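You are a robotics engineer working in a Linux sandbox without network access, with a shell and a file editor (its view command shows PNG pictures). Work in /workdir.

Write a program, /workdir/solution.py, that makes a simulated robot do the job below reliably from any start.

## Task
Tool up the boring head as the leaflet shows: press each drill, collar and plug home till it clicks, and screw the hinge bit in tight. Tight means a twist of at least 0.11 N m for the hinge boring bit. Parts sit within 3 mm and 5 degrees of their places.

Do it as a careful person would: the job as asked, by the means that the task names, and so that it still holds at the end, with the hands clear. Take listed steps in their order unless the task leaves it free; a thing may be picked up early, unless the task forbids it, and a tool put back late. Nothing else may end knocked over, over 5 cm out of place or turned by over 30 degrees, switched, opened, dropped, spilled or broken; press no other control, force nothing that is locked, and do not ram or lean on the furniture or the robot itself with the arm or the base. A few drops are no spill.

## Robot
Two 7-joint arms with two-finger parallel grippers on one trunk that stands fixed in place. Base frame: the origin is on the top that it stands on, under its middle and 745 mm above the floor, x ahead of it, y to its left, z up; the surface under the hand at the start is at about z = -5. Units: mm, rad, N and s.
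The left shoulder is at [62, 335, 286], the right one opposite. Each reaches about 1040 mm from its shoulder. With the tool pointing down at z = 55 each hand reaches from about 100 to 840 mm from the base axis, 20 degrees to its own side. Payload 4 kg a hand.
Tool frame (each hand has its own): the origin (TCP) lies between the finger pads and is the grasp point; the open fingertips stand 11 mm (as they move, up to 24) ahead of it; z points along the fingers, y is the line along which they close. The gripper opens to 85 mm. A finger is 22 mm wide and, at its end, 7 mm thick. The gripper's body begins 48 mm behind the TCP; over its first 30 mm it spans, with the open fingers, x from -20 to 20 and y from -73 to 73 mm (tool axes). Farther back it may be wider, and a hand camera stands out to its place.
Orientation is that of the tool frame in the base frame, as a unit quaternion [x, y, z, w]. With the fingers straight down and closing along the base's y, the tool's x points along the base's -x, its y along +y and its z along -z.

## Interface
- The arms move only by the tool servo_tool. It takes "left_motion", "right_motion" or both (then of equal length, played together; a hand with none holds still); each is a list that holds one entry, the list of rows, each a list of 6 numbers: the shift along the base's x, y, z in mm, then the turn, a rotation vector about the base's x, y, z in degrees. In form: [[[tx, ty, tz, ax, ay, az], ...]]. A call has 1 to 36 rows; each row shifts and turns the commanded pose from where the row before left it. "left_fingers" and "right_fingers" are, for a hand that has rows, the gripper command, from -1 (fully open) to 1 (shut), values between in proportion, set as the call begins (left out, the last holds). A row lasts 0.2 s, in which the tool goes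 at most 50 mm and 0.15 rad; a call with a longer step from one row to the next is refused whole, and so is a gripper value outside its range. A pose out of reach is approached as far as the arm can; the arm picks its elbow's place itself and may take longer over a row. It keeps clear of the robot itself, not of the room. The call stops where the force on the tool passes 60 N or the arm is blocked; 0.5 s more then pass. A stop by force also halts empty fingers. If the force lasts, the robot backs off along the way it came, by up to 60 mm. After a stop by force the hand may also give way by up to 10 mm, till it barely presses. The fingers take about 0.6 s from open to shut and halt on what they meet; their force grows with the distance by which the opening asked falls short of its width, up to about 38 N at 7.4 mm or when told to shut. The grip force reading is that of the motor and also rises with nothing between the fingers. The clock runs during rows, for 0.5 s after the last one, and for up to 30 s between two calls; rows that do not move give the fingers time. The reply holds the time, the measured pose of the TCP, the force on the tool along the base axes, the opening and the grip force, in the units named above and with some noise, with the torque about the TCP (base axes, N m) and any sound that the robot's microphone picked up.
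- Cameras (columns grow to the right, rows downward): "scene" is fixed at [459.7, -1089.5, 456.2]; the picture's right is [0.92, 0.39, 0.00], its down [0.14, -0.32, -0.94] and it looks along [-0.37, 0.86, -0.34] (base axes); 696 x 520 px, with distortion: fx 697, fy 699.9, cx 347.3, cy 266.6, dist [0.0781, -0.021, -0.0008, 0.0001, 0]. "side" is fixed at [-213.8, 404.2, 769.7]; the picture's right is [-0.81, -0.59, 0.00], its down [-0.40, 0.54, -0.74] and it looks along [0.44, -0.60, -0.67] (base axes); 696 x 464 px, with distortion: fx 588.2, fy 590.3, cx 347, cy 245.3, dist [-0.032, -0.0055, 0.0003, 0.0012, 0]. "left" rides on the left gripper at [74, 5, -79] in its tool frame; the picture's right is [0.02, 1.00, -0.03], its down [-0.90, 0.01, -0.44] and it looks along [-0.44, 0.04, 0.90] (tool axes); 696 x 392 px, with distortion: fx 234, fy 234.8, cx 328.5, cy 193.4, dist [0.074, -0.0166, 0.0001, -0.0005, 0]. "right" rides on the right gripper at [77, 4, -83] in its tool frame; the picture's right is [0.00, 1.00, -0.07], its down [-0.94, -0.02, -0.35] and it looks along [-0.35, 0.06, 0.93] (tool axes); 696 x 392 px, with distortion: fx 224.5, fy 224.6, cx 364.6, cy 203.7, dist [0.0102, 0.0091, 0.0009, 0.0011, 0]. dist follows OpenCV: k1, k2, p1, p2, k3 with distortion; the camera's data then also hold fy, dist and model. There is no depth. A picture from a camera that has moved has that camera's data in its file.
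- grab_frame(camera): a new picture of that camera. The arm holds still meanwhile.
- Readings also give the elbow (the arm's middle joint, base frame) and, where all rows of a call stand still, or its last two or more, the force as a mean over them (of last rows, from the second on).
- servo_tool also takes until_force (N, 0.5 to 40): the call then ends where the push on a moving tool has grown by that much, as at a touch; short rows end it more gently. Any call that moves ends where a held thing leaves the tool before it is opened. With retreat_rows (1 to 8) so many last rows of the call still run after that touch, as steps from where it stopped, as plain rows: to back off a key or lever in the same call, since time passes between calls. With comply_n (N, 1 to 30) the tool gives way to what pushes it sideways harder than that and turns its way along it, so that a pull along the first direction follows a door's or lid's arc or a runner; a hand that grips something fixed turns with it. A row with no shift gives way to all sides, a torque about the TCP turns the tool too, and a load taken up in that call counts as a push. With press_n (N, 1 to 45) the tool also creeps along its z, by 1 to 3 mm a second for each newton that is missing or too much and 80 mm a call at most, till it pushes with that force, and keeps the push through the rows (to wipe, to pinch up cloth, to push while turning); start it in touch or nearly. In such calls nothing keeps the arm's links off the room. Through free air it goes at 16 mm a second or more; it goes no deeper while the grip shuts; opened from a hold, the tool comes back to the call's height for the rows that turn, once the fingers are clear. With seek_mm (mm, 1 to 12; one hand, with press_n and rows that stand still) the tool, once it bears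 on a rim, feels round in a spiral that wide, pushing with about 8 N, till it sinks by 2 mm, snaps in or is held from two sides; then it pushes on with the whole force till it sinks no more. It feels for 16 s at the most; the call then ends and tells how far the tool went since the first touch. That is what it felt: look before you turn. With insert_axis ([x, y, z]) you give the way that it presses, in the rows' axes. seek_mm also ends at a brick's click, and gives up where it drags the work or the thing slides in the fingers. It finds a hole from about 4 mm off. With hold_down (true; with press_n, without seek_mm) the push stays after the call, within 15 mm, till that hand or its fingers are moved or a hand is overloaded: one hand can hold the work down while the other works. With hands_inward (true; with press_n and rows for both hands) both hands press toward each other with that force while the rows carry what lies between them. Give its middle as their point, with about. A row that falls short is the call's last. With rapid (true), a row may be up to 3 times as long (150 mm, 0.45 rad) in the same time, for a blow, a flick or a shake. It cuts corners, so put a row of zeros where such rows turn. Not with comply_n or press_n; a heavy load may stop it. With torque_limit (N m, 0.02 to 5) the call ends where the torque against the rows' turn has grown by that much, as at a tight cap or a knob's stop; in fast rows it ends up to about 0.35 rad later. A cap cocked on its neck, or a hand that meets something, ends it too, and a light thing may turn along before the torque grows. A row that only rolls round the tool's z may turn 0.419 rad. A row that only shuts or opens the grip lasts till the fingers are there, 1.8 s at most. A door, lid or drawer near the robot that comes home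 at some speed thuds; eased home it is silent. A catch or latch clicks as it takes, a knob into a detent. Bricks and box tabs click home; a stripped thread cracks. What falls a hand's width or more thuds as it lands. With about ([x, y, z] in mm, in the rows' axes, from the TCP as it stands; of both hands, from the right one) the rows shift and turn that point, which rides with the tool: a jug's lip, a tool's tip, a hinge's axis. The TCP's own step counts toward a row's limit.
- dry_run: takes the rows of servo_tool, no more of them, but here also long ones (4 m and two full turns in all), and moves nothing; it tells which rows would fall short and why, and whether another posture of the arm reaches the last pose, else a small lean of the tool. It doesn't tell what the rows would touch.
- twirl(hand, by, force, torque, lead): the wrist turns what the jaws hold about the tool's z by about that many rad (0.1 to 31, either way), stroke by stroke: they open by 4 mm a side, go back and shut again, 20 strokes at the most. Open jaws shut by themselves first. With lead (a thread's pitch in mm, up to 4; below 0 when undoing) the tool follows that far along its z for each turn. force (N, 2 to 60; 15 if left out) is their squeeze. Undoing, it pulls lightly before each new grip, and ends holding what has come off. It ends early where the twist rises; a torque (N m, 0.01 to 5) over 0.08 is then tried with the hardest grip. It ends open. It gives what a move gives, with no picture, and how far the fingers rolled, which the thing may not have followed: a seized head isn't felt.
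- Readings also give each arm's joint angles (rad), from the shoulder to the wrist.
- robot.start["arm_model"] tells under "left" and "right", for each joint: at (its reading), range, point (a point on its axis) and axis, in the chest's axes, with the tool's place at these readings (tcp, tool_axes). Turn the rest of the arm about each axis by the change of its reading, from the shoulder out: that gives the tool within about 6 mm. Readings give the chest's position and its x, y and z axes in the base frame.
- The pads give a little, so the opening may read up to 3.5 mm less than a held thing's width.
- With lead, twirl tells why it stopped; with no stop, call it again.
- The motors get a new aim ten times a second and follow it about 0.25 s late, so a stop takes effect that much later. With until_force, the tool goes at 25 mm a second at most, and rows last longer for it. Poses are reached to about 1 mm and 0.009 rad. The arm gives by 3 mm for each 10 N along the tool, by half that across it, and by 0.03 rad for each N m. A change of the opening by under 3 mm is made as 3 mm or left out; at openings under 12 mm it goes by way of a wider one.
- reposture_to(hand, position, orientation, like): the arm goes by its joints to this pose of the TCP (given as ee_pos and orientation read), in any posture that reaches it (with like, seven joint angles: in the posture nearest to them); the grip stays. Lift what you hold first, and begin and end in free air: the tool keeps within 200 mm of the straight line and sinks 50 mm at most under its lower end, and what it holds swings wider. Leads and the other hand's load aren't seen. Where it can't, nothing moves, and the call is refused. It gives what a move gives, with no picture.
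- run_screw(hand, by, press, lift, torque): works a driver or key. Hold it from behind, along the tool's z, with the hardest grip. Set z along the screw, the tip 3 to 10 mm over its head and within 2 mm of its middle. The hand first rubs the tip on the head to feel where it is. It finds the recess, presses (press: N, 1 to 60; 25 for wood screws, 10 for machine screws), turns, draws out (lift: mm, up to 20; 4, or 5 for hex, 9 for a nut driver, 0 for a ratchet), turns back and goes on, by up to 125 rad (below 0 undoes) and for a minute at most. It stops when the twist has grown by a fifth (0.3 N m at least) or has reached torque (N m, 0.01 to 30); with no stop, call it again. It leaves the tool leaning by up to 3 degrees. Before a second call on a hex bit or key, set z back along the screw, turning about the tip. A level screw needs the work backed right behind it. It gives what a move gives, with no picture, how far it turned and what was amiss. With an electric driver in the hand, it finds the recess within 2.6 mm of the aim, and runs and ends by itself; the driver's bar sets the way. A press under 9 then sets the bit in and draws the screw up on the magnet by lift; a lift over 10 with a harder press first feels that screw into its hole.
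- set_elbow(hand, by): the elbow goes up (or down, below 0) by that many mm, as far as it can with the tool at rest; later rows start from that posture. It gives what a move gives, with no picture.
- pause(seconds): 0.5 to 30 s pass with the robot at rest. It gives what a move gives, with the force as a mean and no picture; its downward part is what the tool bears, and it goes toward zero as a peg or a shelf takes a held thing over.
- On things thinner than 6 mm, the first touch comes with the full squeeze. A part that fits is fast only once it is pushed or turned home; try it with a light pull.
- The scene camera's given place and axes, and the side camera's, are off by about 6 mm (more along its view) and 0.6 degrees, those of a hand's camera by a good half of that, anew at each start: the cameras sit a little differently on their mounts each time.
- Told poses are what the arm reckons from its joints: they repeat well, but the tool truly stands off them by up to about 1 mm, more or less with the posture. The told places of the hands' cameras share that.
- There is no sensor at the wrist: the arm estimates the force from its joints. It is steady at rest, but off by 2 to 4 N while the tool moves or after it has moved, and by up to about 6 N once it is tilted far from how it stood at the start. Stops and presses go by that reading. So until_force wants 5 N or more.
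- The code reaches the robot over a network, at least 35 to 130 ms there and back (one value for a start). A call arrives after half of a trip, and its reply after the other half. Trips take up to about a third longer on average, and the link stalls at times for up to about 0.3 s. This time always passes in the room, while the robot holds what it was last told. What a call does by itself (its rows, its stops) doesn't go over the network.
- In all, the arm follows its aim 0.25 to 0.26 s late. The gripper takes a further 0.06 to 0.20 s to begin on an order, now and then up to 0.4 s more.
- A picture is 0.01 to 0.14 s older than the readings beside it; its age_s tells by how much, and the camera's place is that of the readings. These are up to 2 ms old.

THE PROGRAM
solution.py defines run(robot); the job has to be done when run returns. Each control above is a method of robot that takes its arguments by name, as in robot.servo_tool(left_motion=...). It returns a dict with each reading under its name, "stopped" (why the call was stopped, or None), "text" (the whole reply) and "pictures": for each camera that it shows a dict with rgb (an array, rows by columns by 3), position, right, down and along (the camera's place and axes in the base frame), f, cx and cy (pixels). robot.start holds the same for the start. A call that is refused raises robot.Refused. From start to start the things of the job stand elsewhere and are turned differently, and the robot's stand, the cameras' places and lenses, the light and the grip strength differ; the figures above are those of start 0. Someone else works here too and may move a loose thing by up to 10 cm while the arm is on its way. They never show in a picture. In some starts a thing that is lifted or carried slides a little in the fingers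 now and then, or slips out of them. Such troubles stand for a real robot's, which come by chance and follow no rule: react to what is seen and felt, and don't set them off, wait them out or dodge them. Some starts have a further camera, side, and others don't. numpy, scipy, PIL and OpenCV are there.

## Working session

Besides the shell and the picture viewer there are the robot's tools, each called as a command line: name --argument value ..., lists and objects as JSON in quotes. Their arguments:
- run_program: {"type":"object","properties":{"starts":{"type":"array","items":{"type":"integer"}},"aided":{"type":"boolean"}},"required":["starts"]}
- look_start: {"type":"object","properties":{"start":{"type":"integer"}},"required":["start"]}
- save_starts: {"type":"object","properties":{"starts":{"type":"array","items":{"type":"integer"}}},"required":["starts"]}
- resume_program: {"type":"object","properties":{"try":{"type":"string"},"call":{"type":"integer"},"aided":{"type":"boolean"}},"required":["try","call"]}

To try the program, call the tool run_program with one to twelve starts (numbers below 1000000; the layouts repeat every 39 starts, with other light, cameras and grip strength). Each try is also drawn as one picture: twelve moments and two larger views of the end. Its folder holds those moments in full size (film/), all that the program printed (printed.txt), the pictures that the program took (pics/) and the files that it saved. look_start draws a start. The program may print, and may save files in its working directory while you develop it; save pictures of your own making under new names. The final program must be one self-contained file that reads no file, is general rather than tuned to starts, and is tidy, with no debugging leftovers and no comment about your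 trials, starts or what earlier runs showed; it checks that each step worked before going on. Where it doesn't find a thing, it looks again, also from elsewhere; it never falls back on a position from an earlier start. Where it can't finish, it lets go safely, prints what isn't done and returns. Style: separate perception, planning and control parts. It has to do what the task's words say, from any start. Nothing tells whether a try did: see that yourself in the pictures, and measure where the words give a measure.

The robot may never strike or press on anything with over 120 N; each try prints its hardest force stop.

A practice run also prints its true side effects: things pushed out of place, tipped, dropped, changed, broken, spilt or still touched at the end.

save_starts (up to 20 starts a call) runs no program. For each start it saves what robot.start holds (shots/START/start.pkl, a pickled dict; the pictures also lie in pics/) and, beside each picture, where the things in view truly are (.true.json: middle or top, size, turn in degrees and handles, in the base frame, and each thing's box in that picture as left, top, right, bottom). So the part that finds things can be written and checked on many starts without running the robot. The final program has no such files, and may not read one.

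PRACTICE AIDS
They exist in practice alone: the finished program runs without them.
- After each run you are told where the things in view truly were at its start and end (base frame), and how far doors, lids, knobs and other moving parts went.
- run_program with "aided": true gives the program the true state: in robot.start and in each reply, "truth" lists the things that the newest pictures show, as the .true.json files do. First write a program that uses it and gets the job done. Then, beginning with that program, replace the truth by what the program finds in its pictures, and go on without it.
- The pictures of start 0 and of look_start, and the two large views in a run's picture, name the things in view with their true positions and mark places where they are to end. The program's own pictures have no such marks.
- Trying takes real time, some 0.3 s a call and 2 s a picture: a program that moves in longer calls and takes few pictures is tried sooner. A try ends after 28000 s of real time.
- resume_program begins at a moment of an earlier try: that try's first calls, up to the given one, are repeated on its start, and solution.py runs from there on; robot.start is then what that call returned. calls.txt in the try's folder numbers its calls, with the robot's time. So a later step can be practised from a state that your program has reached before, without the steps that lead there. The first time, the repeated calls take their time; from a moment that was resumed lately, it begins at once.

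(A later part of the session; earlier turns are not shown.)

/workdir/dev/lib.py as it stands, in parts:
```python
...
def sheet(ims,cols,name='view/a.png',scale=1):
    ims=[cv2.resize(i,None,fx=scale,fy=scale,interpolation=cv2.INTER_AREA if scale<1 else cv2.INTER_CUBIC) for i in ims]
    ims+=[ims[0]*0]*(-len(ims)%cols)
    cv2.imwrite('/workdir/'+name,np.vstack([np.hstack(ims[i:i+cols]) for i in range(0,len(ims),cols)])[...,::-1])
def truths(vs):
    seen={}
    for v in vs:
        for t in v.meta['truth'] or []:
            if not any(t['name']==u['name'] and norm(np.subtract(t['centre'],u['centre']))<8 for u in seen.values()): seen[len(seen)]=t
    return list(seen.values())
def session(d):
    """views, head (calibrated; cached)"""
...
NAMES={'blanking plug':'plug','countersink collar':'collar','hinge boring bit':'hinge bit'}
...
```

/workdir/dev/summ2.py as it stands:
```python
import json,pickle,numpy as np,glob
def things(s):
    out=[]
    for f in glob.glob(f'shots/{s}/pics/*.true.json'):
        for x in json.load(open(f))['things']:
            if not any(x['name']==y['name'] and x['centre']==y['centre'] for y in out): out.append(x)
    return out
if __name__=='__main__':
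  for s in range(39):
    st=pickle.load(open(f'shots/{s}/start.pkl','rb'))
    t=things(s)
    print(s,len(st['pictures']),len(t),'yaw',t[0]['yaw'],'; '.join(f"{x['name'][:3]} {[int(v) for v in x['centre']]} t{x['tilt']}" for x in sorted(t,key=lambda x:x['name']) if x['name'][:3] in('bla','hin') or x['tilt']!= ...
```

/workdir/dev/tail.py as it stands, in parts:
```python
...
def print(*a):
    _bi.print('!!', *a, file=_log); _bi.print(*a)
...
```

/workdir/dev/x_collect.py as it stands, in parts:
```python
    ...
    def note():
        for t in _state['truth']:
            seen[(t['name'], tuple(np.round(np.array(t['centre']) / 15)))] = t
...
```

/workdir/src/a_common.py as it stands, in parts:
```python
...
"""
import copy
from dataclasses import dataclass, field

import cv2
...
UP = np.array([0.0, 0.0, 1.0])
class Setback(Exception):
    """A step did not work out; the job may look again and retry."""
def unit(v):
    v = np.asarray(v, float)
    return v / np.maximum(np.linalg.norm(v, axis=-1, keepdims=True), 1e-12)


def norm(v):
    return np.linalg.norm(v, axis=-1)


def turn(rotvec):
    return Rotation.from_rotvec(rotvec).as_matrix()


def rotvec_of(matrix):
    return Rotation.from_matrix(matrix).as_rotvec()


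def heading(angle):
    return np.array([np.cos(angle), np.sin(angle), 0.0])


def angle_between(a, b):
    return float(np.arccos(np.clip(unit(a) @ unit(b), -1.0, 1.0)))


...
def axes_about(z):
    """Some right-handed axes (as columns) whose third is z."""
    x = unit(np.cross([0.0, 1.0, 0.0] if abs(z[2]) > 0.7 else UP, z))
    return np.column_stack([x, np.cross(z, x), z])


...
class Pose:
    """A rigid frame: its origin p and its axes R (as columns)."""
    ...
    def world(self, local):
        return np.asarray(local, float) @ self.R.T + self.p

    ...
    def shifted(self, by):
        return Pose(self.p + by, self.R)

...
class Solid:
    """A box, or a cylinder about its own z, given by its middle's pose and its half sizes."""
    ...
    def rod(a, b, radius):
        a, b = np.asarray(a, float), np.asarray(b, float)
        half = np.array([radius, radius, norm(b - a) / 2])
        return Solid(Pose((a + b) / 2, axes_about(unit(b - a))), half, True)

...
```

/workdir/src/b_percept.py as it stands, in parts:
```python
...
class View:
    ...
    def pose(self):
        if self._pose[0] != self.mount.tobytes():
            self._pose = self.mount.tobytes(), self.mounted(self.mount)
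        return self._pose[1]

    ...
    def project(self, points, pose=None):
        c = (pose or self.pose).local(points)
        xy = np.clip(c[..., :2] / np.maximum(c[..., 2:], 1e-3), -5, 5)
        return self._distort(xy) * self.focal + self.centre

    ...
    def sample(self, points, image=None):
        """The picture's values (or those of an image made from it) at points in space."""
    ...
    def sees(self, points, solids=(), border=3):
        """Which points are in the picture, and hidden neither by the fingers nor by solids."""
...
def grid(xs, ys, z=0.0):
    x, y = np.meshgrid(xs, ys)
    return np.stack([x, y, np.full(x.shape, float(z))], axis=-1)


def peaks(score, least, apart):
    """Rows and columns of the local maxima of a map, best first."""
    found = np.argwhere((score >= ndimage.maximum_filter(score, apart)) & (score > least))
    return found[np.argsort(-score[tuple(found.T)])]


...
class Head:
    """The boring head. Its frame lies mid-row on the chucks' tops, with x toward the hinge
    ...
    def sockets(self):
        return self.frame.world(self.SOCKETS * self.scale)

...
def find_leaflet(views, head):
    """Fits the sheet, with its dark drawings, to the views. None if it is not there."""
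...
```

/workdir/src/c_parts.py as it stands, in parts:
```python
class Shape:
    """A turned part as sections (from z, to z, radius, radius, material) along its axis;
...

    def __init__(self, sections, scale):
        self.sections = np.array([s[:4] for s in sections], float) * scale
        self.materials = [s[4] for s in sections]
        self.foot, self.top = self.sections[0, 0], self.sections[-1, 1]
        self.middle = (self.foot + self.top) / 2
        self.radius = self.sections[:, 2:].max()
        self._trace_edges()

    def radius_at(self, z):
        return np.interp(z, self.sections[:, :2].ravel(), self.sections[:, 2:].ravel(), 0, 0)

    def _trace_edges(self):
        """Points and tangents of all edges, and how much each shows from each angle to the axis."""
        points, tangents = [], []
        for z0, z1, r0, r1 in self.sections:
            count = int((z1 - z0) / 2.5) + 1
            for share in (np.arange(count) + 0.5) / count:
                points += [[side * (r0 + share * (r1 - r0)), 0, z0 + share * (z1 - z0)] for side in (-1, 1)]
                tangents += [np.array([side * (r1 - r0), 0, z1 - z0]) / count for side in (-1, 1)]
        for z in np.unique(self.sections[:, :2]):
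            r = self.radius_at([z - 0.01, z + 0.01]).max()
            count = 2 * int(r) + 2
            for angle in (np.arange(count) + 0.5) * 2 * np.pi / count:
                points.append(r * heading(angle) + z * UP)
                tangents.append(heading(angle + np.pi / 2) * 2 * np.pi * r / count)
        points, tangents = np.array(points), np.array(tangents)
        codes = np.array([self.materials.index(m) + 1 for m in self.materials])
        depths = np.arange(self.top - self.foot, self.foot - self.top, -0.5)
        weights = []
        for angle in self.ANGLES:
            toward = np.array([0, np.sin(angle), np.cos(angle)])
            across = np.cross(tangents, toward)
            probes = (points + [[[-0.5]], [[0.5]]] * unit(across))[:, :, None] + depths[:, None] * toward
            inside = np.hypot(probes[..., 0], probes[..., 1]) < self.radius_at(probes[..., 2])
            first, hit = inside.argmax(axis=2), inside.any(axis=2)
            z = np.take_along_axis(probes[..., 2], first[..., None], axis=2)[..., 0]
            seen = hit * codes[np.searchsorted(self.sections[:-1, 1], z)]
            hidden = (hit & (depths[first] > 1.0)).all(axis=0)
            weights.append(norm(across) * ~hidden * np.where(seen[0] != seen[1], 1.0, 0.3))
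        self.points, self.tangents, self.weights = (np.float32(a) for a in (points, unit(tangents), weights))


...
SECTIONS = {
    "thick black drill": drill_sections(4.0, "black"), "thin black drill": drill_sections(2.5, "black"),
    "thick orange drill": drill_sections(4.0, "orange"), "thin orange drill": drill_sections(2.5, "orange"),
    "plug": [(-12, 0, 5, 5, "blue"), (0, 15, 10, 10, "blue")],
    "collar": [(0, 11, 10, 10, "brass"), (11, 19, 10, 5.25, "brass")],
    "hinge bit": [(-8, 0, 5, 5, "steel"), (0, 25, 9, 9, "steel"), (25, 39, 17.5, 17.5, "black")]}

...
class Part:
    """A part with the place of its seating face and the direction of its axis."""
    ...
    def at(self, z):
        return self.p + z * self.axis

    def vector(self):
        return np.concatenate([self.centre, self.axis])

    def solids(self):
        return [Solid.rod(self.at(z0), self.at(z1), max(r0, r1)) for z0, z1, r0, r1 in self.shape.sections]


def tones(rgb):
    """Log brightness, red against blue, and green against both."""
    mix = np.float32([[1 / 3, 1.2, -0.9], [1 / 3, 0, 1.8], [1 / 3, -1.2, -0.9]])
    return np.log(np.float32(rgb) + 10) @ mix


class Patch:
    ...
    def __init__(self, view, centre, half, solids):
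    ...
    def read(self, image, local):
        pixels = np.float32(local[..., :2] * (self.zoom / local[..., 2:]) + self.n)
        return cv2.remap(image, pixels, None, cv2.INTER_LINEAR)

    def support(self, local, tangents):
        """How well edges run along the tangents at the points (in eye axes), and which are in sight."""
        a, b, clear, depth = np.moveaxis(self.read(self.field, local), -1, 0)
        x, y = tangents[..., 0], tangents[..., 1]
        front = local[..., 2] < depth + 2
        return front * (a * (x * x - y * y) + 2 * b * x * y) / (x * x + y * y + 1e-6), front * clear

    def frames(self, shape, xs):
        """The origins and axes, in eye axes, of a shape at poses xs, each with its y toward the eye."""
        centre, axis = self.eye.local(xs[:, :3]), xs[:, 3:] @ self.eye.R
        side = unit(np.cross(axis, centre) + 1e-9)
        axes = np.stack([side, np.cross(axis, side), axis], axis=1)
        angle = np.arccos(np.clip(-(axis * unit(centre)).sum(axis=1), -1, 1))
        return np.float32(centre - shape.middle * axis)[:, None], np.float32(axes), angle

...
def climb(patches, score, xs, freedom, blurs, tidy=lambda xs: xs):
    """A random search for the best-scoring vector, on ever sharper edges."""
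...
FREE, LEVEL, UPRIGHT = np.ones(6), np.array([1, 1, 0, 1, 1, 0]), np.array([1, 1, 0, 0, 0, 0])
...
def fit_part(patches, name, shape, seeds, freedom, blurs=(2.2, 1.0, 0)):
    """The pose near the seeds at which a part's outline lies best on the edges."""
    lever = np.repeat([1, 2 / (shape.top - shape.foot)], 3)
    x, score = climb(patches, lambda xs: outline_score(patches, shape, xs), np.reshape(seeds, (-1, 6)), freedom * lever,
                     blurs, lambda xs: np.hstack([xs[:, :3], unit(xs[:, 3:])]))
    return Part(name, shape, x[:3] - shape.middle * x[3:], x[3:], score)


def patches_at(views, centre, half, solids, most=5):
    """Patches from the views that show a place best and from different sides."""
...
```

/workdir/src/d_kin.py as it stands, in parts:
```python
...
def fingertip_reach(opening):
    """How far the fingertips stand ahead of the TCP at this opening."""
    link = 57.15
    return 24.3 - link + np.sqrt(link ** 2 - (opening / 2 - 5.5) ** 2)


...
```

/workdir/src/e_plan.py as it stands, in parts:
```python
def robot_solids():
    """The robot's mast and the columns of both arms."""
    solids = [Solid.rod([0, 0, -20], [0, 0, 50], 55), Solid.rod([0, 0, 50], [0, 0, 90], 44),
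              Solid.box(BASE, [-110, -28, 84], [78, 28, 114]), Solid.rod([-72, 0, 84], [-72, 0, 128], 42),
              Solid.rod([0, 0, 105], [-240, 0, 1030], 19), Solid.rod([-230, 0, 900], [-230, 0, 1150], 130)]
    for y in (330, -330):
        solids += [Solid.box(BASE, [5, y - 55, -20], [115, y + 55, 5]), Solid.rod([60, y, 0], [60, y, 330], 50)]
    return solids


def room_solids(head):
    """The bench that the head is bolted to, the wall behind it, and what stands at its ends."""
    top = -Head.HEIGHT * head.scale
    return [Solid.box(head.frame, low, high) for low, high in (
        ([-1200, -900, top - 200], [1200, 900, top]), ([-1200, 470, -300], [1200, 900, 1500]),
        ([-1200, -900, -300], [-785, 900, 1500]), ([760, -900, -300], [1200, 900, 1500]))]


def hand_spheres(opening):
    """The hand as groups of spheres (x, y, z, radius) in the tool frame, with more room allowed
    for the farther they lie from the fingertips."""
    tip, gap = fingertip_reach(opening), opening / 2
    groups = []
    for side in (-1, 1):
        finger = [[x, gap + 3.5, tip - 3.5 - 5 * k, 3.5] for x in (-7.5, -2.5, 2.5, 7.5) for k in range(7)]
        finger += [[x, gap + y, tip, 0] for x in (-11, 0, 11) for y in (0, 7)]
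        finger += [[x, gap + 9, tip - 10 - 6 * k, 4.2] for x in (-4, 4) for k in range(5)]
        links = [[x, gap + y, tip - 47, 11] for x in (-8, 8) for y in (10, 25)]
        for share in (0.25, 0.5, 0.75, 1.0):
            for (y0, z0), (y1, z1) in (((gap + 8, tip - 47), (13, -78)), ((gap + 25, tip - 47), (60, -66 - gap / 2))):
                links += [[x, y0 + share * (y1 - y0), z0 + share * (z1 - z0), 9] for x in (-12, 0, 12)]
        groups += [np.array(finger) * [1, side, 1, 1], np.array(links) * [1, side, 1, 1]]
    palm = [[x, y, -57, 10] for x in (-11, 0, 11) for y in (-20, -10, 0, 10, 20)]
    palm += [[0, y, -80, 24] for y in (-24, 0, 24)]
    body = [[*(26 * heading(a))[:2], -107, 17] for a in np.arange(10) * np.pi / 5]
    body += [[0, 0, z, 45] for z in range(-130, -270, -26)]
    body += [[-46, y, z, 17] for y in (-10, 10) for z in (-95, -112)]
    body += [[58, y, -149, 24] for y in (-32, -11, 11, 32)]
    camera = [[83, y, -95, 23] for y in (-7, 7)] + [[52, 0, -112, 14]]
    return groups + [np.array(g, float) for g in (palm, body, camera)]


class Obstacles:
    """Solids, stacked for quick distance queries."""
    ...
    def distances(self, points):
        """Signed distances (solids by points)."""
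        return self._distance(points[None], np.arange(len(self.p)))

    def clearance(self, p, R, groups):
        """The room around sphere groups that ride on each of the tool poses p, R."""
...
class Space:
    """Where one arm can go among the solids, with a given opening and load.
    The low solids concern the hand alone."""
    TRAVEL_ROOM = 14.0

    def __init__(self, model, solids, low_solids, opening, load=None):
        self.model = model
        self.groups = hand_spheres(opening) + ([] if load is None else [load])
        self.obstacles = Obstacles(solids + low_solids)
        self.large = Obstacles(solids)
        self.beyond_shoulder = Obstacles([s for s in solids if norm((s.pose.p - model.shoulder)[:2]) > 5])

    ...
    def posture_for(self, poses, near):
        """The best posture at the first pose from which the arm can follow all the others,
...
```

View /workdir/view/a.png

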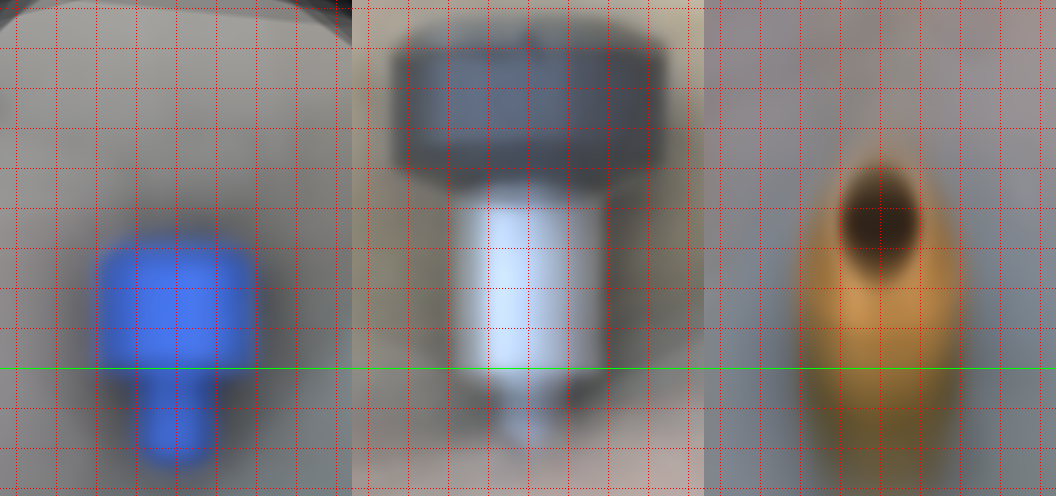

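```bash
cd /workdir && python3 - <<'EOF'
s=open('src/c_parts.py').read()
s=s.replace('''    def __init__(self, sections, scale):
        self.sections = np.array([s[:4] for s in sections], float) * scale
        self.materials = [s[4] for s in sections]
''','''    def __init__(self, sections, scale):
        self.sections = np.array([s[:4] for s in sections], float) * scale
        self.materials = [s[4] for s in sections]
        self.bore = 4.4 * scale if self.materials[0] == "brass" else 0.0
''')
s=s.replace('''    def _trace_edges(self):''','''    def lying(self):
        """The slope of the axis and the height of the middle when the part lies on a flat top."""
        zs = np.linspace(self.foot, self.top, 200)
        balance = np.average(zs, weights=self.radius_at(zs) ** 2)
        slopes = np.radians(np.arange(-25, 26))[:, None]
        z, r = self.sections[:, :2].ravel(), self.sections[:, 2:].ravel()
        slope = slopes[(r * np.cos(slopes) - (z - balance) * np.sin(slopes)).max(axis=1).argmin(), 0]
        return slope, (r * np.cos(slope) - (z - self.middle) * np.sin(slope)).max()

    def _trace_edges(self):''')
s=s.replace('''        for z in np.unique(self.sections[:, :2]):
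            r = self.radius_at([z - 0.01, z + 0.01]).max()
''','''        rings = [(z, self.radius_at([z - 0.01, z + 0.01]).max()) for z in np.unique(self.sections[:, :2])]
        for z, r in rings + [(self.foot, self.bore)] * bool(self.bore):
''')
s=s.replace('''            z = np.take_along_axis(probes[..., 2], first[..., None], axis=2)[..., 0]
            seen = hit * codes[np.searchsorted(self.sections[:-1, 1], z)]
''','''            x, y, z = np.moveaxis(np.take_along_axis(probes, first[..., None, None], axis=2)[:, :, 0], -1, 0)
            seen = hit * (np.hypot(x, y) >= self.bore) * codes[np.searchsorted(self.sections[:-1, 1], z)]
''')
s=s.replace('''[(-12, 0, 5, 5, "blue"), (0, 15, 10, 10, "blue")]''','''[(-11.5, 0, 5, 5, "blue"), (0, 14.5, 10, 10, "blue")]''')
s=s.replace('''[(0, 11, 10, 10, "brass"), (11, 19, 10, 5.25, "brass")]''','''[(0, 11.5, 10, 10, "brass"), (11.5, 19, 10, 4.8, "brass")]''')
s=s.replace('''[(-8, 0, 5, 5, "steel"), (0, 25, 9, 9, "steel"), (25, 39, 17.5, 17.5, "black")]}''','''[(-9, 0, 4.6, 4.6, "steel"), (0, 25, 9, 9, "steel"), (25, 39.5, 17.3, 17.3, "black")]}
WARMTH = {"blue": (-9, -0.3), "black": (-0.6, 0.75), "steel": (-0.7, 1.1), "brass": (0.7, 9), "orange": (0.75, 9)}''')
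s+='''def colours_agree(patches, part):
    """Whether the main material of a part has the colour that it should have, and is darker than its
    surroundings if it is black."""
    shape = part.shape
    main = np.argmax(shape.sections[:, 2] * 100 + shape.sections[:, 1] - shape.sections[:, 0])
    z0, z1, radius, _ = shape.sections[main]
    spots = np.float32([radius * heading(a) + z * UP for a in np.radians(range(45, 136, 15))
                        for z in np.linspace(z0, z1, 5)[1:-1]])
    warmth, contrast = [], []
    for patch in patches:
        origin, axes, _ = patch.frames(shape, part.vector()[None])
        tone = np.median(patch.read(patch.tones, origin + spots @ axes)[0], axis=0)
        warmth.append(tone[1])
        contrast.append(tone[0] - np.percentile(patch.tones[..., 0], 70))
    low, high = WARMTH[shape.materials[main]]
    part.note = np.median(warmth), np.median(contrast)
    return low < np.median(warmth) < high and (shape.materials[main] != "black" or np.median(contrast) < -0.05)


def surface_below(points, solids):
    """The places on top of the solids that lie under points, and the numbers of those solids."""
    points = np.array(points, float)
    level, number = np.full(points.shape[:-1], -999.0), np.zeros(points.shape[:-1], int)
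    for i, solid in enumerate(solids):
        if abs(solid.pose.R[2, 2]) > 0.999:
            local = np.abs(solid.pose.local(points)[..., :2])
            over = norm(local) < solid.half[0] if solid.round else (local < solid.half[:2]).all(axis=-1)
            over &= solid.pose.p[2] + solid.half[2] > level
            level, number = np.where(over, solid.pose.p[2] + solid.half[2], level), np.where(over, i, number)
    points[..., 2] = level
    return points, number


def find_resting(patches, name, shape, spot, solids, reach=9.0):
    """The likeliest way in which this part lies, stands or leans near a spot."""
    span = np.arange(-reach, reach + 1, 4.5)
    places = surface_below(spot + grid(span, span).reshape(-1, 3), solids)[0]
    slope, height = shape.lying()

    def seeds(heights, slopes, count):
        return [[*(place + h * UP), *(np.cos(s) * heading(a) + np.sin(s) * UP)] for place in places
                for h, s in zip(heights, slopes) for a in np.arange(count) * 2 * np.pi / count]

    def rests(part):
        rims = part.p + shape.points @ axes_about(part.axis).T
        gaps = np.sort(rims[:, 2] - surface_below(rims, solids)[0][:, 2])
        return gaps[3] > -2.0 and gaps[0] < 3.0

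    length = shape.top - shape.foot
    fits = [fit_part(patches, name, shape, seeds([height], [slope], 12 + int(length / 3)), LEVEL)]
    for way, end in ((1, shape.foot), (-1, shape.top)):
        if shape.radius_at(end + 0.01 * way) > 7:
            fits.append(fit_part(patches, name, shape, seeds([length / 2], [way * np.pi / 2], 1), UPRIGHT))
    best = max(fits, key=lambda f: f.score - (not rests(f)))
    leaning = [best.vector()] + (seeds([height + 3, height + 8], [slope - 0.3, slope - 0.6], 24) if length > 30 else [])
    free = fit_part(patches, name, shape, leaning, FREE)
    if free.score > best.score + 0.025 and angle_between(free.axis, best.axis) > 0.07 and rests(free):
        return free
    best.score *= rests(best)
    return best


def identify(patches, shapes, fit):
    """The part that fits best and has the right colour, or None."""
    fits = [fit(name, shape) for name, shape in shapes.items()]
    fits = [part for part in fits if part.score > 0.3 and colours_agree(patches, part)]
    return max(fits, key=lambda part: part.score, default=None)


def odd_spots(views, area, solids):
    """The places in an area (a grid of 2.5 mm) where the tops of the furniture look unlike
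    their surroundings from all sides, the oddest first."""
    points, numbers = surface_below(area, solids)
    inner = (ndimage.minimum_filter(numbers, 3) == ndimage.maximum_filter(numbers, 3)) & (points[..., 2] < 100)
    total, weights = np.zeros((2, *numbers.shape), np.float32)
    for view in views:
        rays = view.pose.p - points
        merit = view.focal[0] * rays[..., 2] ** 2 / norm(rays) ** 3
        seen = inner & (merit > 0.12) & (rays[..., 2] > 0)
        seen[seen] = view.sees(points[seen] + UP, solids, 6)
        seen = ndimage.binary_erosion(seen | ~inner) & inner
        tone = tones(view.sample(points, cv2.GaussianBlur(view.rgb, (0, 0), 1.0)))
        for number, box in enumerate(ndimage.find_objects((numbers + 1) * seen)):
            if box:
                mine = seen[box] & (numbers[box] == number)
                usual = np.median(tone[box][mine], axis=0)
                for _ in range(2):
                    trust = np.float32(mine / (0.05 + norm(tone[box] - usual) ** 2))[..., None]
                    sums = cv2.blur(cv2.blur(np.dstack([tone[box] * trust, trust]), (19, 19)), (19, 19))
                    usual = sums[..., :3] / (sums[..., 3:] + 1e-6)
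                total[box] += mine * merit[box] * np.minimum(norm((tone[box] - usual) * [0.5, 1, 1]), 0.6)
                weights[box] += mine * merit[box]
    oddness = cv2.GaussianBlur(total, (0, 0), 2.0) / (cv2.GaussianBlur(weights, (0, 0), 2.0) + 0.1)
    odd_spots.last = oddness, weights
    return points[tuple(peaks(oddness, 0.15, 9).T)]


@dataclass
class Tray:
    """One of the two blocks that the tools come in; its frame lies mid-way on its top."""
    frame: Pose
    scale: float

    @property
    def solid(self):
        return Solid.box(self.frame, np.multiply([-85, -60, -26], self.scale), np.multiply([85, 60, 0], self.scale))

    @property
    def places(self):
        """Where it may have holes."""
        return self.frame.world(grid([-55, 0, 55], [-32, 32]).reshape(-1, 3) * self.scale)


def find_tray(views, head, side):
    """Fits the tray beyond one end of the head (side -1 or 1) by the edges of its top; None if not seen."""
    guess = head.frame.world([325 * side, 0, (26 - Head.HEIGHT) * head.scale])
    patches = patches_at(views, guess, 150, head.solids(), 6)
    rim = [([x, y, 0], [1, 0, 0]) for x in range(-80, 81, 8) for y in (-60, 60)]
    rim += [([x, y, 0], [0, 1, 0]) for x in (-85, 85) for y in range(-56, 57, 8)]
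    points, tangents = np.moveaxis(np.array(rim) * head.scale, 1, 0)

    def score(xs):
        axes = turn(-xs[:, 3:] * UP)
        found, seen = np.sum([p.support(p.eye.local(xs[:, None, :3] + points @ axes), tangents @ axes @ p.eye.R)
                              for p in patches], axis=(0, 3))
        return found / (seen + 20)

    if not patches:
        return None
    seeds = [[*(guess + shift), head.yaw] for shift in grid(range(-30, 31, 3), range(-30, 31, 3)).reshape(-1, 3)]
    x, quality = climb(patches, score, np.array(seeds), np.array([1, 1, 0, 0.01]), (2.0, 0.8, 0))
    return Tray(Pose(x[:3], turn(UP * x[3])), head.scale) if quality > 0.3 else None


'''
open('src/c_parts.py','w').write(s)
EOF
cat > dev/t.py <<'EOF'
exec(open('dev/lib.py').read())
ims=[]
for s in (0,1,4,5,10,18,24,28):
    vs,H=session(f'runs/010_start{s}');sc=H.scale;T=truths(vs);vs=vs[:25]
    t0=time.time()
    tr=[find_tray(vs,H,k) for k in(-1,1)];LF=find_leaflet(vs[:3],H)
    sol=H.solids()+robot_solids()+room_solids(H)+[t.solid for t in tr]+LF.solids()
    shapes={n:Shape(x,sc) for n,x in SECTIONS.items()}
    t1=time.time();out=[]
    for t in tr:
        for h in t.places:
            P=patches_at(vs,h+22*UP,50,sol,6)
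            f=[fit_part(P,n,shapes[n],[*h+shapes[n].middle*UP,*UP],UPRIGHT*0.5,(0,)) for n in('thick black drill','thin black drill')]
            colours_agree(P,f[0]);tt=[x['name'] for x in T if norm(np.subtract(x['centre'],h)[:2])<5 and 'dri' in x['name']]
            out.append(f"{tt[0][3]+tt[0].split()[1][0] if tt else '--'}:{f[0].score*100:.0f}/{f[1].score*100:.0f}/{f[0].note[0]:.1f}")
    t2=time.time()
    area=H.frame.world(grid(np.arange(-600,600,2.5),-np.arange(-300,300,2.5)))
    sp=odd_spots(vs,area,sol);t3=time.time()
    rk=[(x['name'][:3],[(int(i),int(d)) for i,d in enumerate(norm((sp-x['centre'])[:,:2])) if d<20][:1]) for x in T if x['name'] in NAMES]
    print(s,[H.frame.local(t.frame.p)[:2].round(1) for t in tr],np.diff([t0,t1,t2,t3]).round(1),len(sp),rk);print('  ',' '.join(out))
    o,w=odd_spots.last;ims.append(np.dstack([o*420,o*420,(w<0.3)*120]).astype(np.uint8))
sheet(ims,2)
EOF
python3 dev/t.py
```

```text
0 [array([-326.8,    5.2]), array([323.2,   5.2])] [3.3 1.8 3.2] 48 [('cou', [(4, 1)]), ('cou', [(3, 3)]), ('bla', [(0, 4)]), ('bla', [(2, 2)]), ('hin', [(1, 11)])]
   nb:37/48/0.1 --:8/9/0.1 cb:46/39/0.1 nb:36/46/0.1 no:40/49/1.4 --:5/6/0.1 --:5/6/0.0 co:40/34/1.2 no:32/44/1.2 nb:33/45/0.0 --:5/5/0.0 --:-2/-2/0.1
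1 [array([-326.6,    5.2]), array([322.8,   5.4])] [3.3 2.  3. ] 45 [('cou', [(3, 1)]), ('cou', [(1, 2)]), ('bla', [(4, 2)]), ('bla', [(0, 2)]), ('hin', [(2, 16)])]
   nb:34/40/0.1 --:8/7/0.1 cb:47/36/0.1 nb:31/42/0.1 nb:32/44/0.1 --:7/7/0.1 --:7/7/0.1 no:34/42/1.3 no:42/50/1.3 co:51/40/1.2 --:5/4/0.1 --:2/3/0.2
4 [array([-327. ,    5.5]), array([323.1,   5.3])] [3.3 1.8 3.3] 43 [('cou', [(1, 1)]), ('cou', [(0, 0)]), ('bla', [(3, 4)]), ('bla', [(2, 5)]), ('hin', [(5, 18)])]
   nb:29/37/0.1 --:8/5/0.0 cb:41/34/0.0 no:35/43/1.2 co:45/38/1.2 --:5/6/0.0 --:4/5/1.2 no:39/47/1.0 nb:28/39/0.1 nb:29/42/0.0 --:3/3/0.0 --:-0/-1/-0.0
5 [array([-326.9,    5.1]), array([323.3,   4.9])] [3.4 1.9 3.1] 54 [('cou', [(4, 5)]), ('cou', [(3, 1)]), ('bla', [(0, 1)]), ('bla', [(2, 0)]), ('hin', [(1, 15)])]
   no:34/46/1.4 --:7/7/0.1 nb:31/47/0.1 no:33/43/1.5 co:44/38/1.5 --:6/6/0.1 --:8/9/0.0 nb:26/40/-0.0 nb:28/39/0.1 cb:38/33/0.1 --:3/3/0.1 --:-3/-2/0.4
10 [array([-327.5,    5. ]), array([323.9,   5.3])] [3.3 1.8 2.9] 44 [('cou', [(4, 0)]), ('cou', [(1, 2)]), ('bla', [(3, 2)]), ('bla', [(2, 5)]), ('hin', [(0, 11)])]
   no:33/45/1.4 --:7/8/-0.0 nb:30/44/0.0 nb:31/43/0.0 cb:42/36/0.0 --:7/7/-0.0 --:7/8/-0.0 no:29/38/1.2 co:43/39/1.2 nb:28/43/-0.0 --:1/1/-0.1 --:-2/-3/0.2
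18 [array([-326.8,    5.3]), array([322.5,   5.3])] [3.5 1.8 2.9] 41 [('cou', [(4, 1)]), ('cou', [(3, 1)]), ('bla', [(1, 7)]), ('bla', [(0, 5)]), ('hin', [(2, 15)])]
   nb:36/47/-0.2 --:8/8/-0.2 no:35/44/1.3 nb:32/43/-0.2 nb:30/40/-0.2 --:4/5/-0.1 --:4/4/-0.0 co:43/38/1.3 no:34/43/1.4 cb:39/33/0.1 --:3/2/-0.0 --:10/11/0.9
24 [array([-326.6,    4.9]), array([322.6,   5.4])] [3.2 1.7 3.1] 46 [('cou', [(3, 2)]), ('cou', [(4, 1)]), ('bla', [(0, 5)]), ('bla', [(1, 3)]), ('hin', [(2, 16)])]
   nb:34/46/0.2 --:9/9/0.2 nb:31/47/0.2 no:31/36/1.7 no:35/42/1.7 --:7/7/0.2 --:6/7/0.1 nb:33/42/0.1 co:44/38/1.3 cb:42/35/0.1 --:-2/-2/0.1 --:-2/-1/0.2
28 [array([-326.8,    5.1]), array([323. ,   5.2])] [3.4 1.9 3.1] 44 [('cou', [(1, 0)]), ('cou', [(2, 0)]), ('bla', [(3, 6)]), ('bla', [(0, 3)]), ('hin', [(4, 18)])]
   nb:34/51/0.0 --:9/9/0.0 nb:30/46/0.0 no:34/44/1.8 no:32/42/1.8 --:7/6/0.0 --:5/6/-0.1 cb:43/36/0.0 nb:31/43/0.0 co:43/38/1.9 --:0/-1/0.4 --:-4/-4/0.9
```

View /workdir/view/a.png

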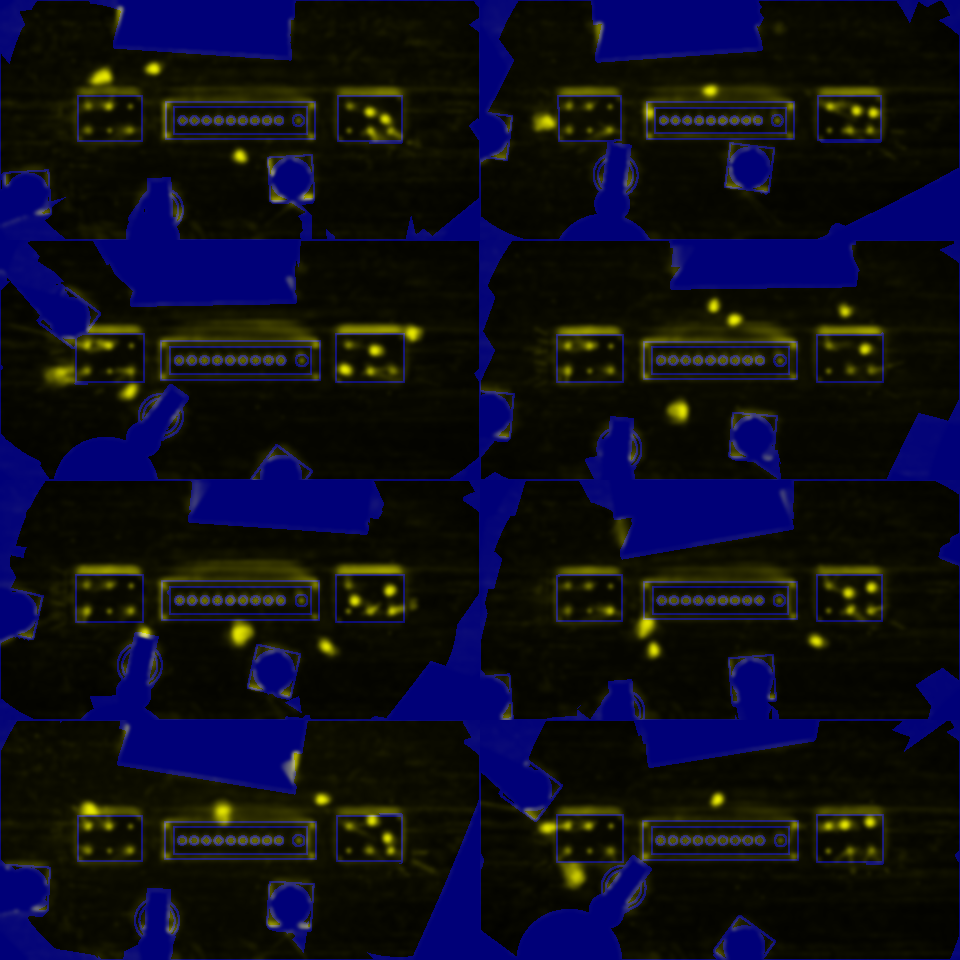

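```bash
cd /workdir && cat >> dev/lib.py <<'EOF'
def wire(v,solids,im=None,col=(0,255,0),k=1):
    im=cv2.resize(np.clip(v.rgb*min(2.5,100/np.median(v.rgb)),0,255).astype(np.uint8),None,fx=k,fy=k) if im is None else im
    for s in solids:
        h=s.half;t=np.linspace(-1,1,40);L=[]
        if s.round:
            L=[np.stack([h[0]*np.cos(t*np.pi),h[0]*np.sin(t*np.pi),0*t+z*h[2]],1) for z in(-1,1)]
            d=unit(np.cross(s.pose.local(v.pose.p),UP));L+=[q*d*h[0]+t[:,None]*UP*h[2] for q in(-1,1)]
        else: L=[np.roll(np.stack([t,0*t+a,0*t+b],1),r,1)*h for r in range(3) for a in(-1,1) for b in(-1,1)]
        for l in L:
            w=s.pose.world(l);ok=v.sees(w,[s]) | v.sees(w+unit(v.pose.p-w),[s])
            for x,y in (v.project(w)[ok]+0.5)*k-0.5: im[int(round(y)),int(round(x))]=col
    return im
def cut(v,im,p,n,k=1):
    x,y=(v.project(np.array(p,float))*k).astype(int);im=np.pad(im,((n,n),(n,n),(0,0)));return im[y+n//2:y+n//2+n,x+n//2:x+n//2+n]
EOF
cat > dev/t.py <<'EOF'
exec(open('dev/lib.py').read())
ims=[]
for s,p,n in ((10,[50,0,50],3),(4,[0,30,50],3),(1,[164,-65,15],3)):
    vs,H=session(f'runs/010_start{s}');p=np.array(p,float)
    c=[v for v in vs if v.sees(p[None],border=50)[0]];c=sorted(c,key=lambda v:norm(v.pose.p-p))[:6:2]
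    ims+=[cut(v,wire(v,robot_solids()+H.solids()[:2],k=1.5),p,330,1.5) for v in c]
sheet(ims,3)
EOF
python3 dev/t.py
```

```text
(no output)
```

View /workdir/view/a.png

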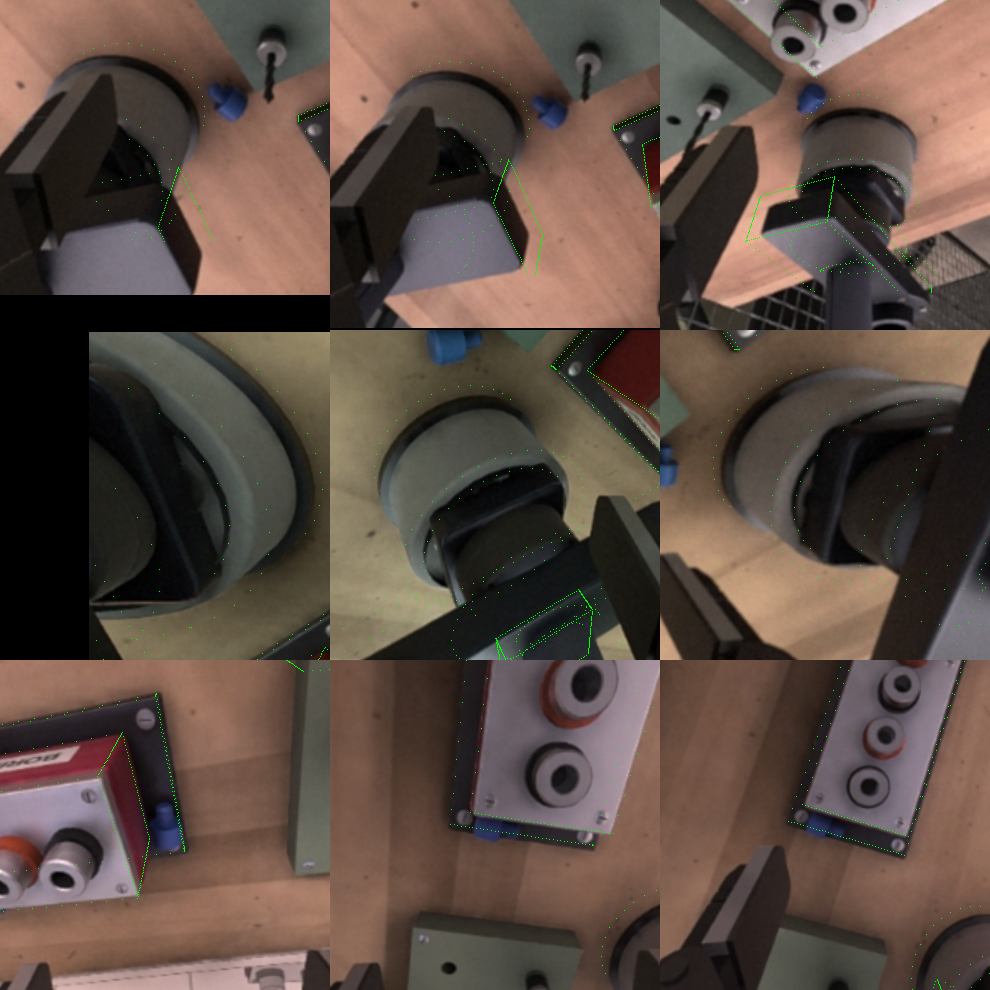

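```bash
cd /workdir && python3 - <<'EOF'
s=open('src/a_common.py').read()
s=s.replace('''import copy
from dataclasses import dataclass, field
''','''from dataclasses import dataclass, replace
from functools import lru_cache
''')
open('src/a_common.py','w').write(s)
s=open('src/c_parts.py').read()
s=s.replace('''    def solids(self):
        return [Solid.rod(self.at(z0)''','''    @property
    def upright(self):
        return self.axis[2] > 0.97

    def in_frame(self, frame):
        return replace(self, p=frame.local(self.p), axis=self.axis @ frame.R)

    def carried_by(self, frame):
        return replace(self, p=frame.world(self.p), axis=frame.R @ self.axis)

    def solids(self):
        return [Solid.rod(self.at(z0)''')
open('src/c_parts.py','w').write(s)
s=open('src/e_plan.py').read()
s=s.replace("def hand_spheres(opening):","@lru_cache\ndef hand_spheres(opening):")
s=s.replace("[0, 0, 50], 55)","[0, 0, 50], 51)").replace("[78, 28, 114]","[73, 28, 114]")
s=s.replace('''    def __init__(self, model, solids, low_solids, opening, load=None):
        self.model = model
        self.groups = hand_spheres(opening) + ([] if load is None else [load])
''','''    def __init__(self, model, solids, low_solids, groups):
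        self.model, self.groups = model, groups
''').replace("among the solids, with a given opening and load.","among the solids, with these groups of spheres for its hand and load.")
open('src/e_plan.py','w').write(s)
EOF
cat > src/f_moves.py <<'EOF'
@dataclass(eq=False)
class Hold:
    """How a part sits between the fingers: the part in the tool frame and its width there."""
    part: Part
    width: float
    cost: float = 0.0
    firm: bool = False

    def spheres(self):
        """The shut hand and its load."""
        load = [[*self.part.at(z), max(r0, r1)] for z0, z1, r0, r1 in self.part.shape.sections
                for z in np.linspace(z0, z1, int((z1 - z0) / r0) + 2)]
        return hand_spheres(self.width) + [np.array(load)]


def holds_for(part):
    """The ways of holding a part that suit how it lies. Only the firm ones serve to fit it."""
    shape = part.shape
    low, high, radius, _ = shape.sections[shape.sections[:, 2].argmax()]

    def sidewise(lean, along, past, cost, firm=False):
        """The fingers lean against the axis; their tips are at `along` on it and `past` beyond it."""
        axis = np.array([np.sin(lean), 0, -np.cos(lean)])
        beyond = np.sign(lean) * np.array([np.cos(lean), 0, np.sin(lean)])
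        p = fingertip_reach(2 * radius) * UP - along * axis - past * beyond
        return Hold(replace(part, p=p, axis=axis), 2 * radius, cost, firm)

    if part.upright:
        along = {"collar": 1.8, "hinge bit": low - 4}.get(part.name, 3.5)
        return [sidewise(lean, along + 10 * abs(lean), 0, 8 * abs(lean), lean == 0 or part.name != "hinge bit")
                for lean in np.radians([0, -10, 10, -20, 20])]
    if part.axis[2] < -0.97:
        return [sidewise(lean, shape.top - 10, past, -past / 4) for lean in np.radians([-135, 135]) for past in (-3, -6)]
    holds = []
    for degrees in (45, 38, 53, 90, 70, 110, 130, 142) + (25,) * bool(part.axis[2] > 0.2):
        lean = np.radians(degrees)
        for shallower in (0, 3):
            past = min(10 * np.sin(lean), radius - 1.8 - 11 * abs(np.cos(lean))) - shallower
            along = max((low + high) / 2, 7) - (3.5 + 0.8 * max(past, 0)) * np.cos(lean)
            if past > -1.6:
                holds += [sidewise(side * lean, along, past, shallower / 3) for side in (-1, 1)]
    length = shape.top - shape.foot
    for x, depth in ((0, 7), (-6, 7), (6, 7), (-6, 4), (6, 4)) * bool(length < 30):
        p = np.array([x, -shape.middle, fingertip_reach(length) - depth])
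        holds += [Hold(replace(part, p=p * [1, way, 1], axis=np.array([0.0, way, 0.0])), length, 3 + abs(x) / 6 - depth / 7)
                  for way in (-1, 1)]
    return holds


def tool_poses(hold, part, forward):
    """The poses of a downward hand that have the held part at this place."""
    def frame(axis, reference):
        side = unit(np.cross(axis, reference))
        return np.column_stack([np.cross(side, axis), side, axis])

    standing = abs(part.axis[2]) > 0.97
    in_hand = frame(hold.part.axis, [1, 0, 0] if abs(hold.part.axis[2]) > 0.999 else UP)
    in_room = frame(part.axis, forward if standing else -UP)
    rolls = np.radians(range(0, 360, 15) if standing else [0, -8, 8, -17, 17, -30, 30, -45, 45])
    turns = in_room @ turn(rolls[:, None] * UP) @ in_hand.T
    return [Pose(part.p - R @ hold.part.p, R) for R in turns if R[2, 2] < -0.55]


@dataclass(eq=False)
class Station:
    """A place to put a part: its seat in the head, a hole in a tray, or a flat top."""
    part: Part
    kind: str
    depth: float = 0.0


@dataclass
class Reach:
    """A tool pose at a part or station, with the free pose and posture from which it is
    approached in a straight line, and the opening that the fingers have room for."""
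    pose: Pose
    hover: Pose
    posture: np.ndarray
    opening: float
    cost: float


@dataclass
class Move:
    """One hand takes a part and puts it at a station."""
    hand: str
    hold: Hold
    station: Station
    take: Reach
    put: Reach

    @property
    def cost(self):
        return self.hold.cost + self.take.cost + self.put.cost


class Planner:
    """Finds the moves that bring one part to its seat, given the space of each arm."""
    STEP = 12.0

    def __init__(self, spaces, forward, shunned=()):
        self.spaces, self.forward, self.shunned = spaces, forward, shunned
        self.reach = lru_cache(None)(self._reach)

    def _approaches(self, space, hold, part, drop, margin):
        """The straight ways of the hand to a part's place, with their costs and openings."""
        poses = tool_poses(hold, part, self.forward)
        if not poses:
            return []
        p, R = np.array([t.p for t in poses]), np.array([t.R for t in poses])
        room_at, shut = space.obstacles.clearance, hand_spheres(hold.width)
        raised = np.clip(1.5 - room_at(p, R, shut), 0, drop)
        p = p + raised[:, None] * UP
        found = []
        for i in np.flatnonzero(room_at(p, R, shut) > 0.8):
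            axes = np.tile(R[i], (14, 1, 1))
            for way in [UP] + [-R[i, :, 2]] * bool(not part.upright and R[i, 2, 2] > -0.98):
                line = p[i] + np.maximum(np.arange(14) * self.STEP, 3.5 / way[2])[:, None] * way
                for play in (16, 9):
                    wide = hand_spheres(hold.width + play)
                    rooms = np.minimum(room_at(line, axes, wide), room_at(line, axes, shut))
                    loaded = room_at(line, axes, hold.spheres()[-1:])
                    free = np.minimum(np.minimum(rooms, loaded), Obstacles(part.solids()).clearance(line, axes, wide))
                    end = 4 + int(np.argmax(np.minimum(free[4:], 18)))
                    room = rooms[:end].min()
                    if room > margin and free[end] > 10 and (part.upright or loaded[2:end].min() > -4):
                        cost = 6 / room + raised[i] / 3 + (16 - play) / 7 + 2 * (1 + R[i, 2, 2]) + 3 * abs(R[i, 2, 1])
                        cost += 3 * sum(norm(t.p - p[i]) < 25 and norm(rotvec_of(t.R @ R[i].T)) < 0.6 for t in self.shunned)
                        found.append((cost, hold.width + play, [Pose(x, R[i]) for x in (line[end], line[end // 2], p[i])]))
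                        break
        return sorted(found, key=lambda f: f[0])

    def _reach(self, hand, hold, part, drop, margin):
        space, near = self.spaces[hand]
        best = None
        for cost, opening, line in self._approaches(space, hold, part, drop, margin):
            if best and cost + 0.5 > best.cost:
                break
            posture, effort = space.posture_for(line + [line[-1].shifted(-15 * UP)], near)
            if posture is not None and (not best or cost + effort / 2 < best.cost):
                best = Reach(line[-1], line[0], posture, opening, cost + effort / 2)
        return best

    def put(self, hand, hold, station, margin):
        drop = {"seat": 0.0, "hole": max(station.depth - 5, 0), "flat": 6.0}[station.kind]
        return self.reach(hand, hold, station.part, drop, margin)

    def transfer(self, part, holds, station, margin):
        """The best single move from where a part is to a station, or None."""
        moves = []
        for hold in sorted(holds, key=lambda h: h.cost):
            if moves and hold.cost > moves[0].hold.cost + 0.9:
                break
            if (hold.firm or station.kind != "seat") and tool_poses(hold, station.part, self.forward):
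                for hand in self.spaces:
                    take = self.reach(hand, hold, part, 0.0, margin)
                    put = take and self.put(hand, hold, station, margin)
                    if put:
                        moves.append(Move(hand, hold, station, take, put))
        return min(moves, key=lambda m: m.cost, default=None)

    def route(self, part, seat, stands, beds):
        """The moves to the seat: straight there, by way of a stand (where the part is upright),
        or by way of a bed (where it lies better than now) and a stand."""
        holds = lru_cache(None)(holds_for)

        @lru_cache(None)
        def search(part, stops, margin):
            if stops == 0:
                move = self.transfer(part, holds(part), seat, margin)
                return [move] if move else None
            routes = []
            for station in stands if stops == 1 or part.upright else stands + beds:
                move = self.transfer(part, holds(part), station, margin)
                rest = move and search(station.part, stops - 1, margin)
                if rest:
                    routes.append([move] + rest)
                if len(routes) == 3:
                    break
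            return min(routes, key=lambda moves: sum(m.cost for m in moves), default=None)

        for stops, margin in ((0, 3.5), (1, 3.5), (2, 3.5), (0, 1.0), (1, 1.0), (2, 1.0), (3, 1.0)):
            moves = search(part, stops, margin)
            if moves:
                return moves
        raise Setback(f"no way was found to bring the {part.name} to its seat")


def seat_for(name, shape, head, socket):
    """Where a part belongs: in a socket, or, for a collar, on the body of the drill that is in it."""
    if name == "collar":
        return Station(Part(name, shape, head.sockets[socket] + 20 * head.scale * UP, UP), "seat", 43 * head.scale)
    return Station(Part(name, shape, head.sockets[socket], UP), "seat", -shape.foot)


def way_stations(part, head, trays, holes, furniture, others):
    """The free places where a part can be stood up, and those where it can be laid down, nearest first."""
    def free(places, solids, room):
        places = np.reshape(places, (-1, 3))
        clear = Obstacles(solids).distances(places + 10 * UP).min(axis=0) > room
        return sorted(places[clear], key=lambda p: norm(p - part.p) + norm(p - head.frame.p) / 2)

    if part.name == "collar":
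        tops = [tray.frame.world([x, 0, 0]) for tray in trays for x in (-55, 0, 55)]
        stands = [Station(replace(part, p=p, axis=UP), "flat") for p in free(tops, others + head.solids(), 25)]
    else:
        stands = [Station(replace(part, p=p, axis=UP), "hole", -part.shape.foot)
                  for p in free(holes, others + head.solids(), 20)]
    spots = head.frame.world(grid(range(-520, 521, 80), range(-200, 201, 40), -Head.HEIGHT * head.scale))
    standing = [s for s in furniture if s.pose.p[2] > head.bench_z - 50]
    slope, height = part.shape.lying()
    axes = [np.cos(slope) * heading(head.yaw + a) + np.sin(slope) * UP for a in np.arange(8) * np.pi / 4]
    beds = [Station(replace(part, p=p + height * UP - part.shape.middle * axis, axis=axis), "flat")
            for p in free(spots, others + standing, 60)[::2] for axis in axes]
    return stands, beds


EOF
cat > dev/world.py <<'EOF'
exec(open('/workdir/dev/lib.py').read())
from summ2 import things
def truth_part(t,shapes):
    nm=NAMES.get(t['name'],t['name']);sh=shapes[nm]
    return nm,sh,np.array(t['centre'],float)
EOF
cat > dev/t.py <<'EOF'
exec(open('dev/lib.py').read())
data=pickle.load(open('dev/fits.pkl','rb'))
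for s,sc,f,P in data:
    if f.name=='collar': continue
    vs,H=session(f'runs/010_start{s}');t=min(truths(vs),key=lambda t:norm(f.centre-t['centre']))
    print(f.name[:2],round((np.degrees(np.arctan2(f.axis[1],f.axis[0]))-t['yaw'])%360),end='; ')
print(t)
EOF
python3 dev/t.py
```

```text
pl 180; pl 179; hi 181; pl 180; pl 180; hi 180; pl 181; pl 180; hi 319; pl 180; pl 179; hi 137; pl 180; pl 180; hi 183; pl 181; pl 180; hi 4; pl 180; pl 180; hi 57; {'name': 'hinge boring bit', 'centre': [-36.0, 126.0, 18.0], 'size': [34.0, 34.0, 48.0], 'yaw': -175.0, 'tilt': 107, 'foot_top_z': [-11.0, 47.0]}
```

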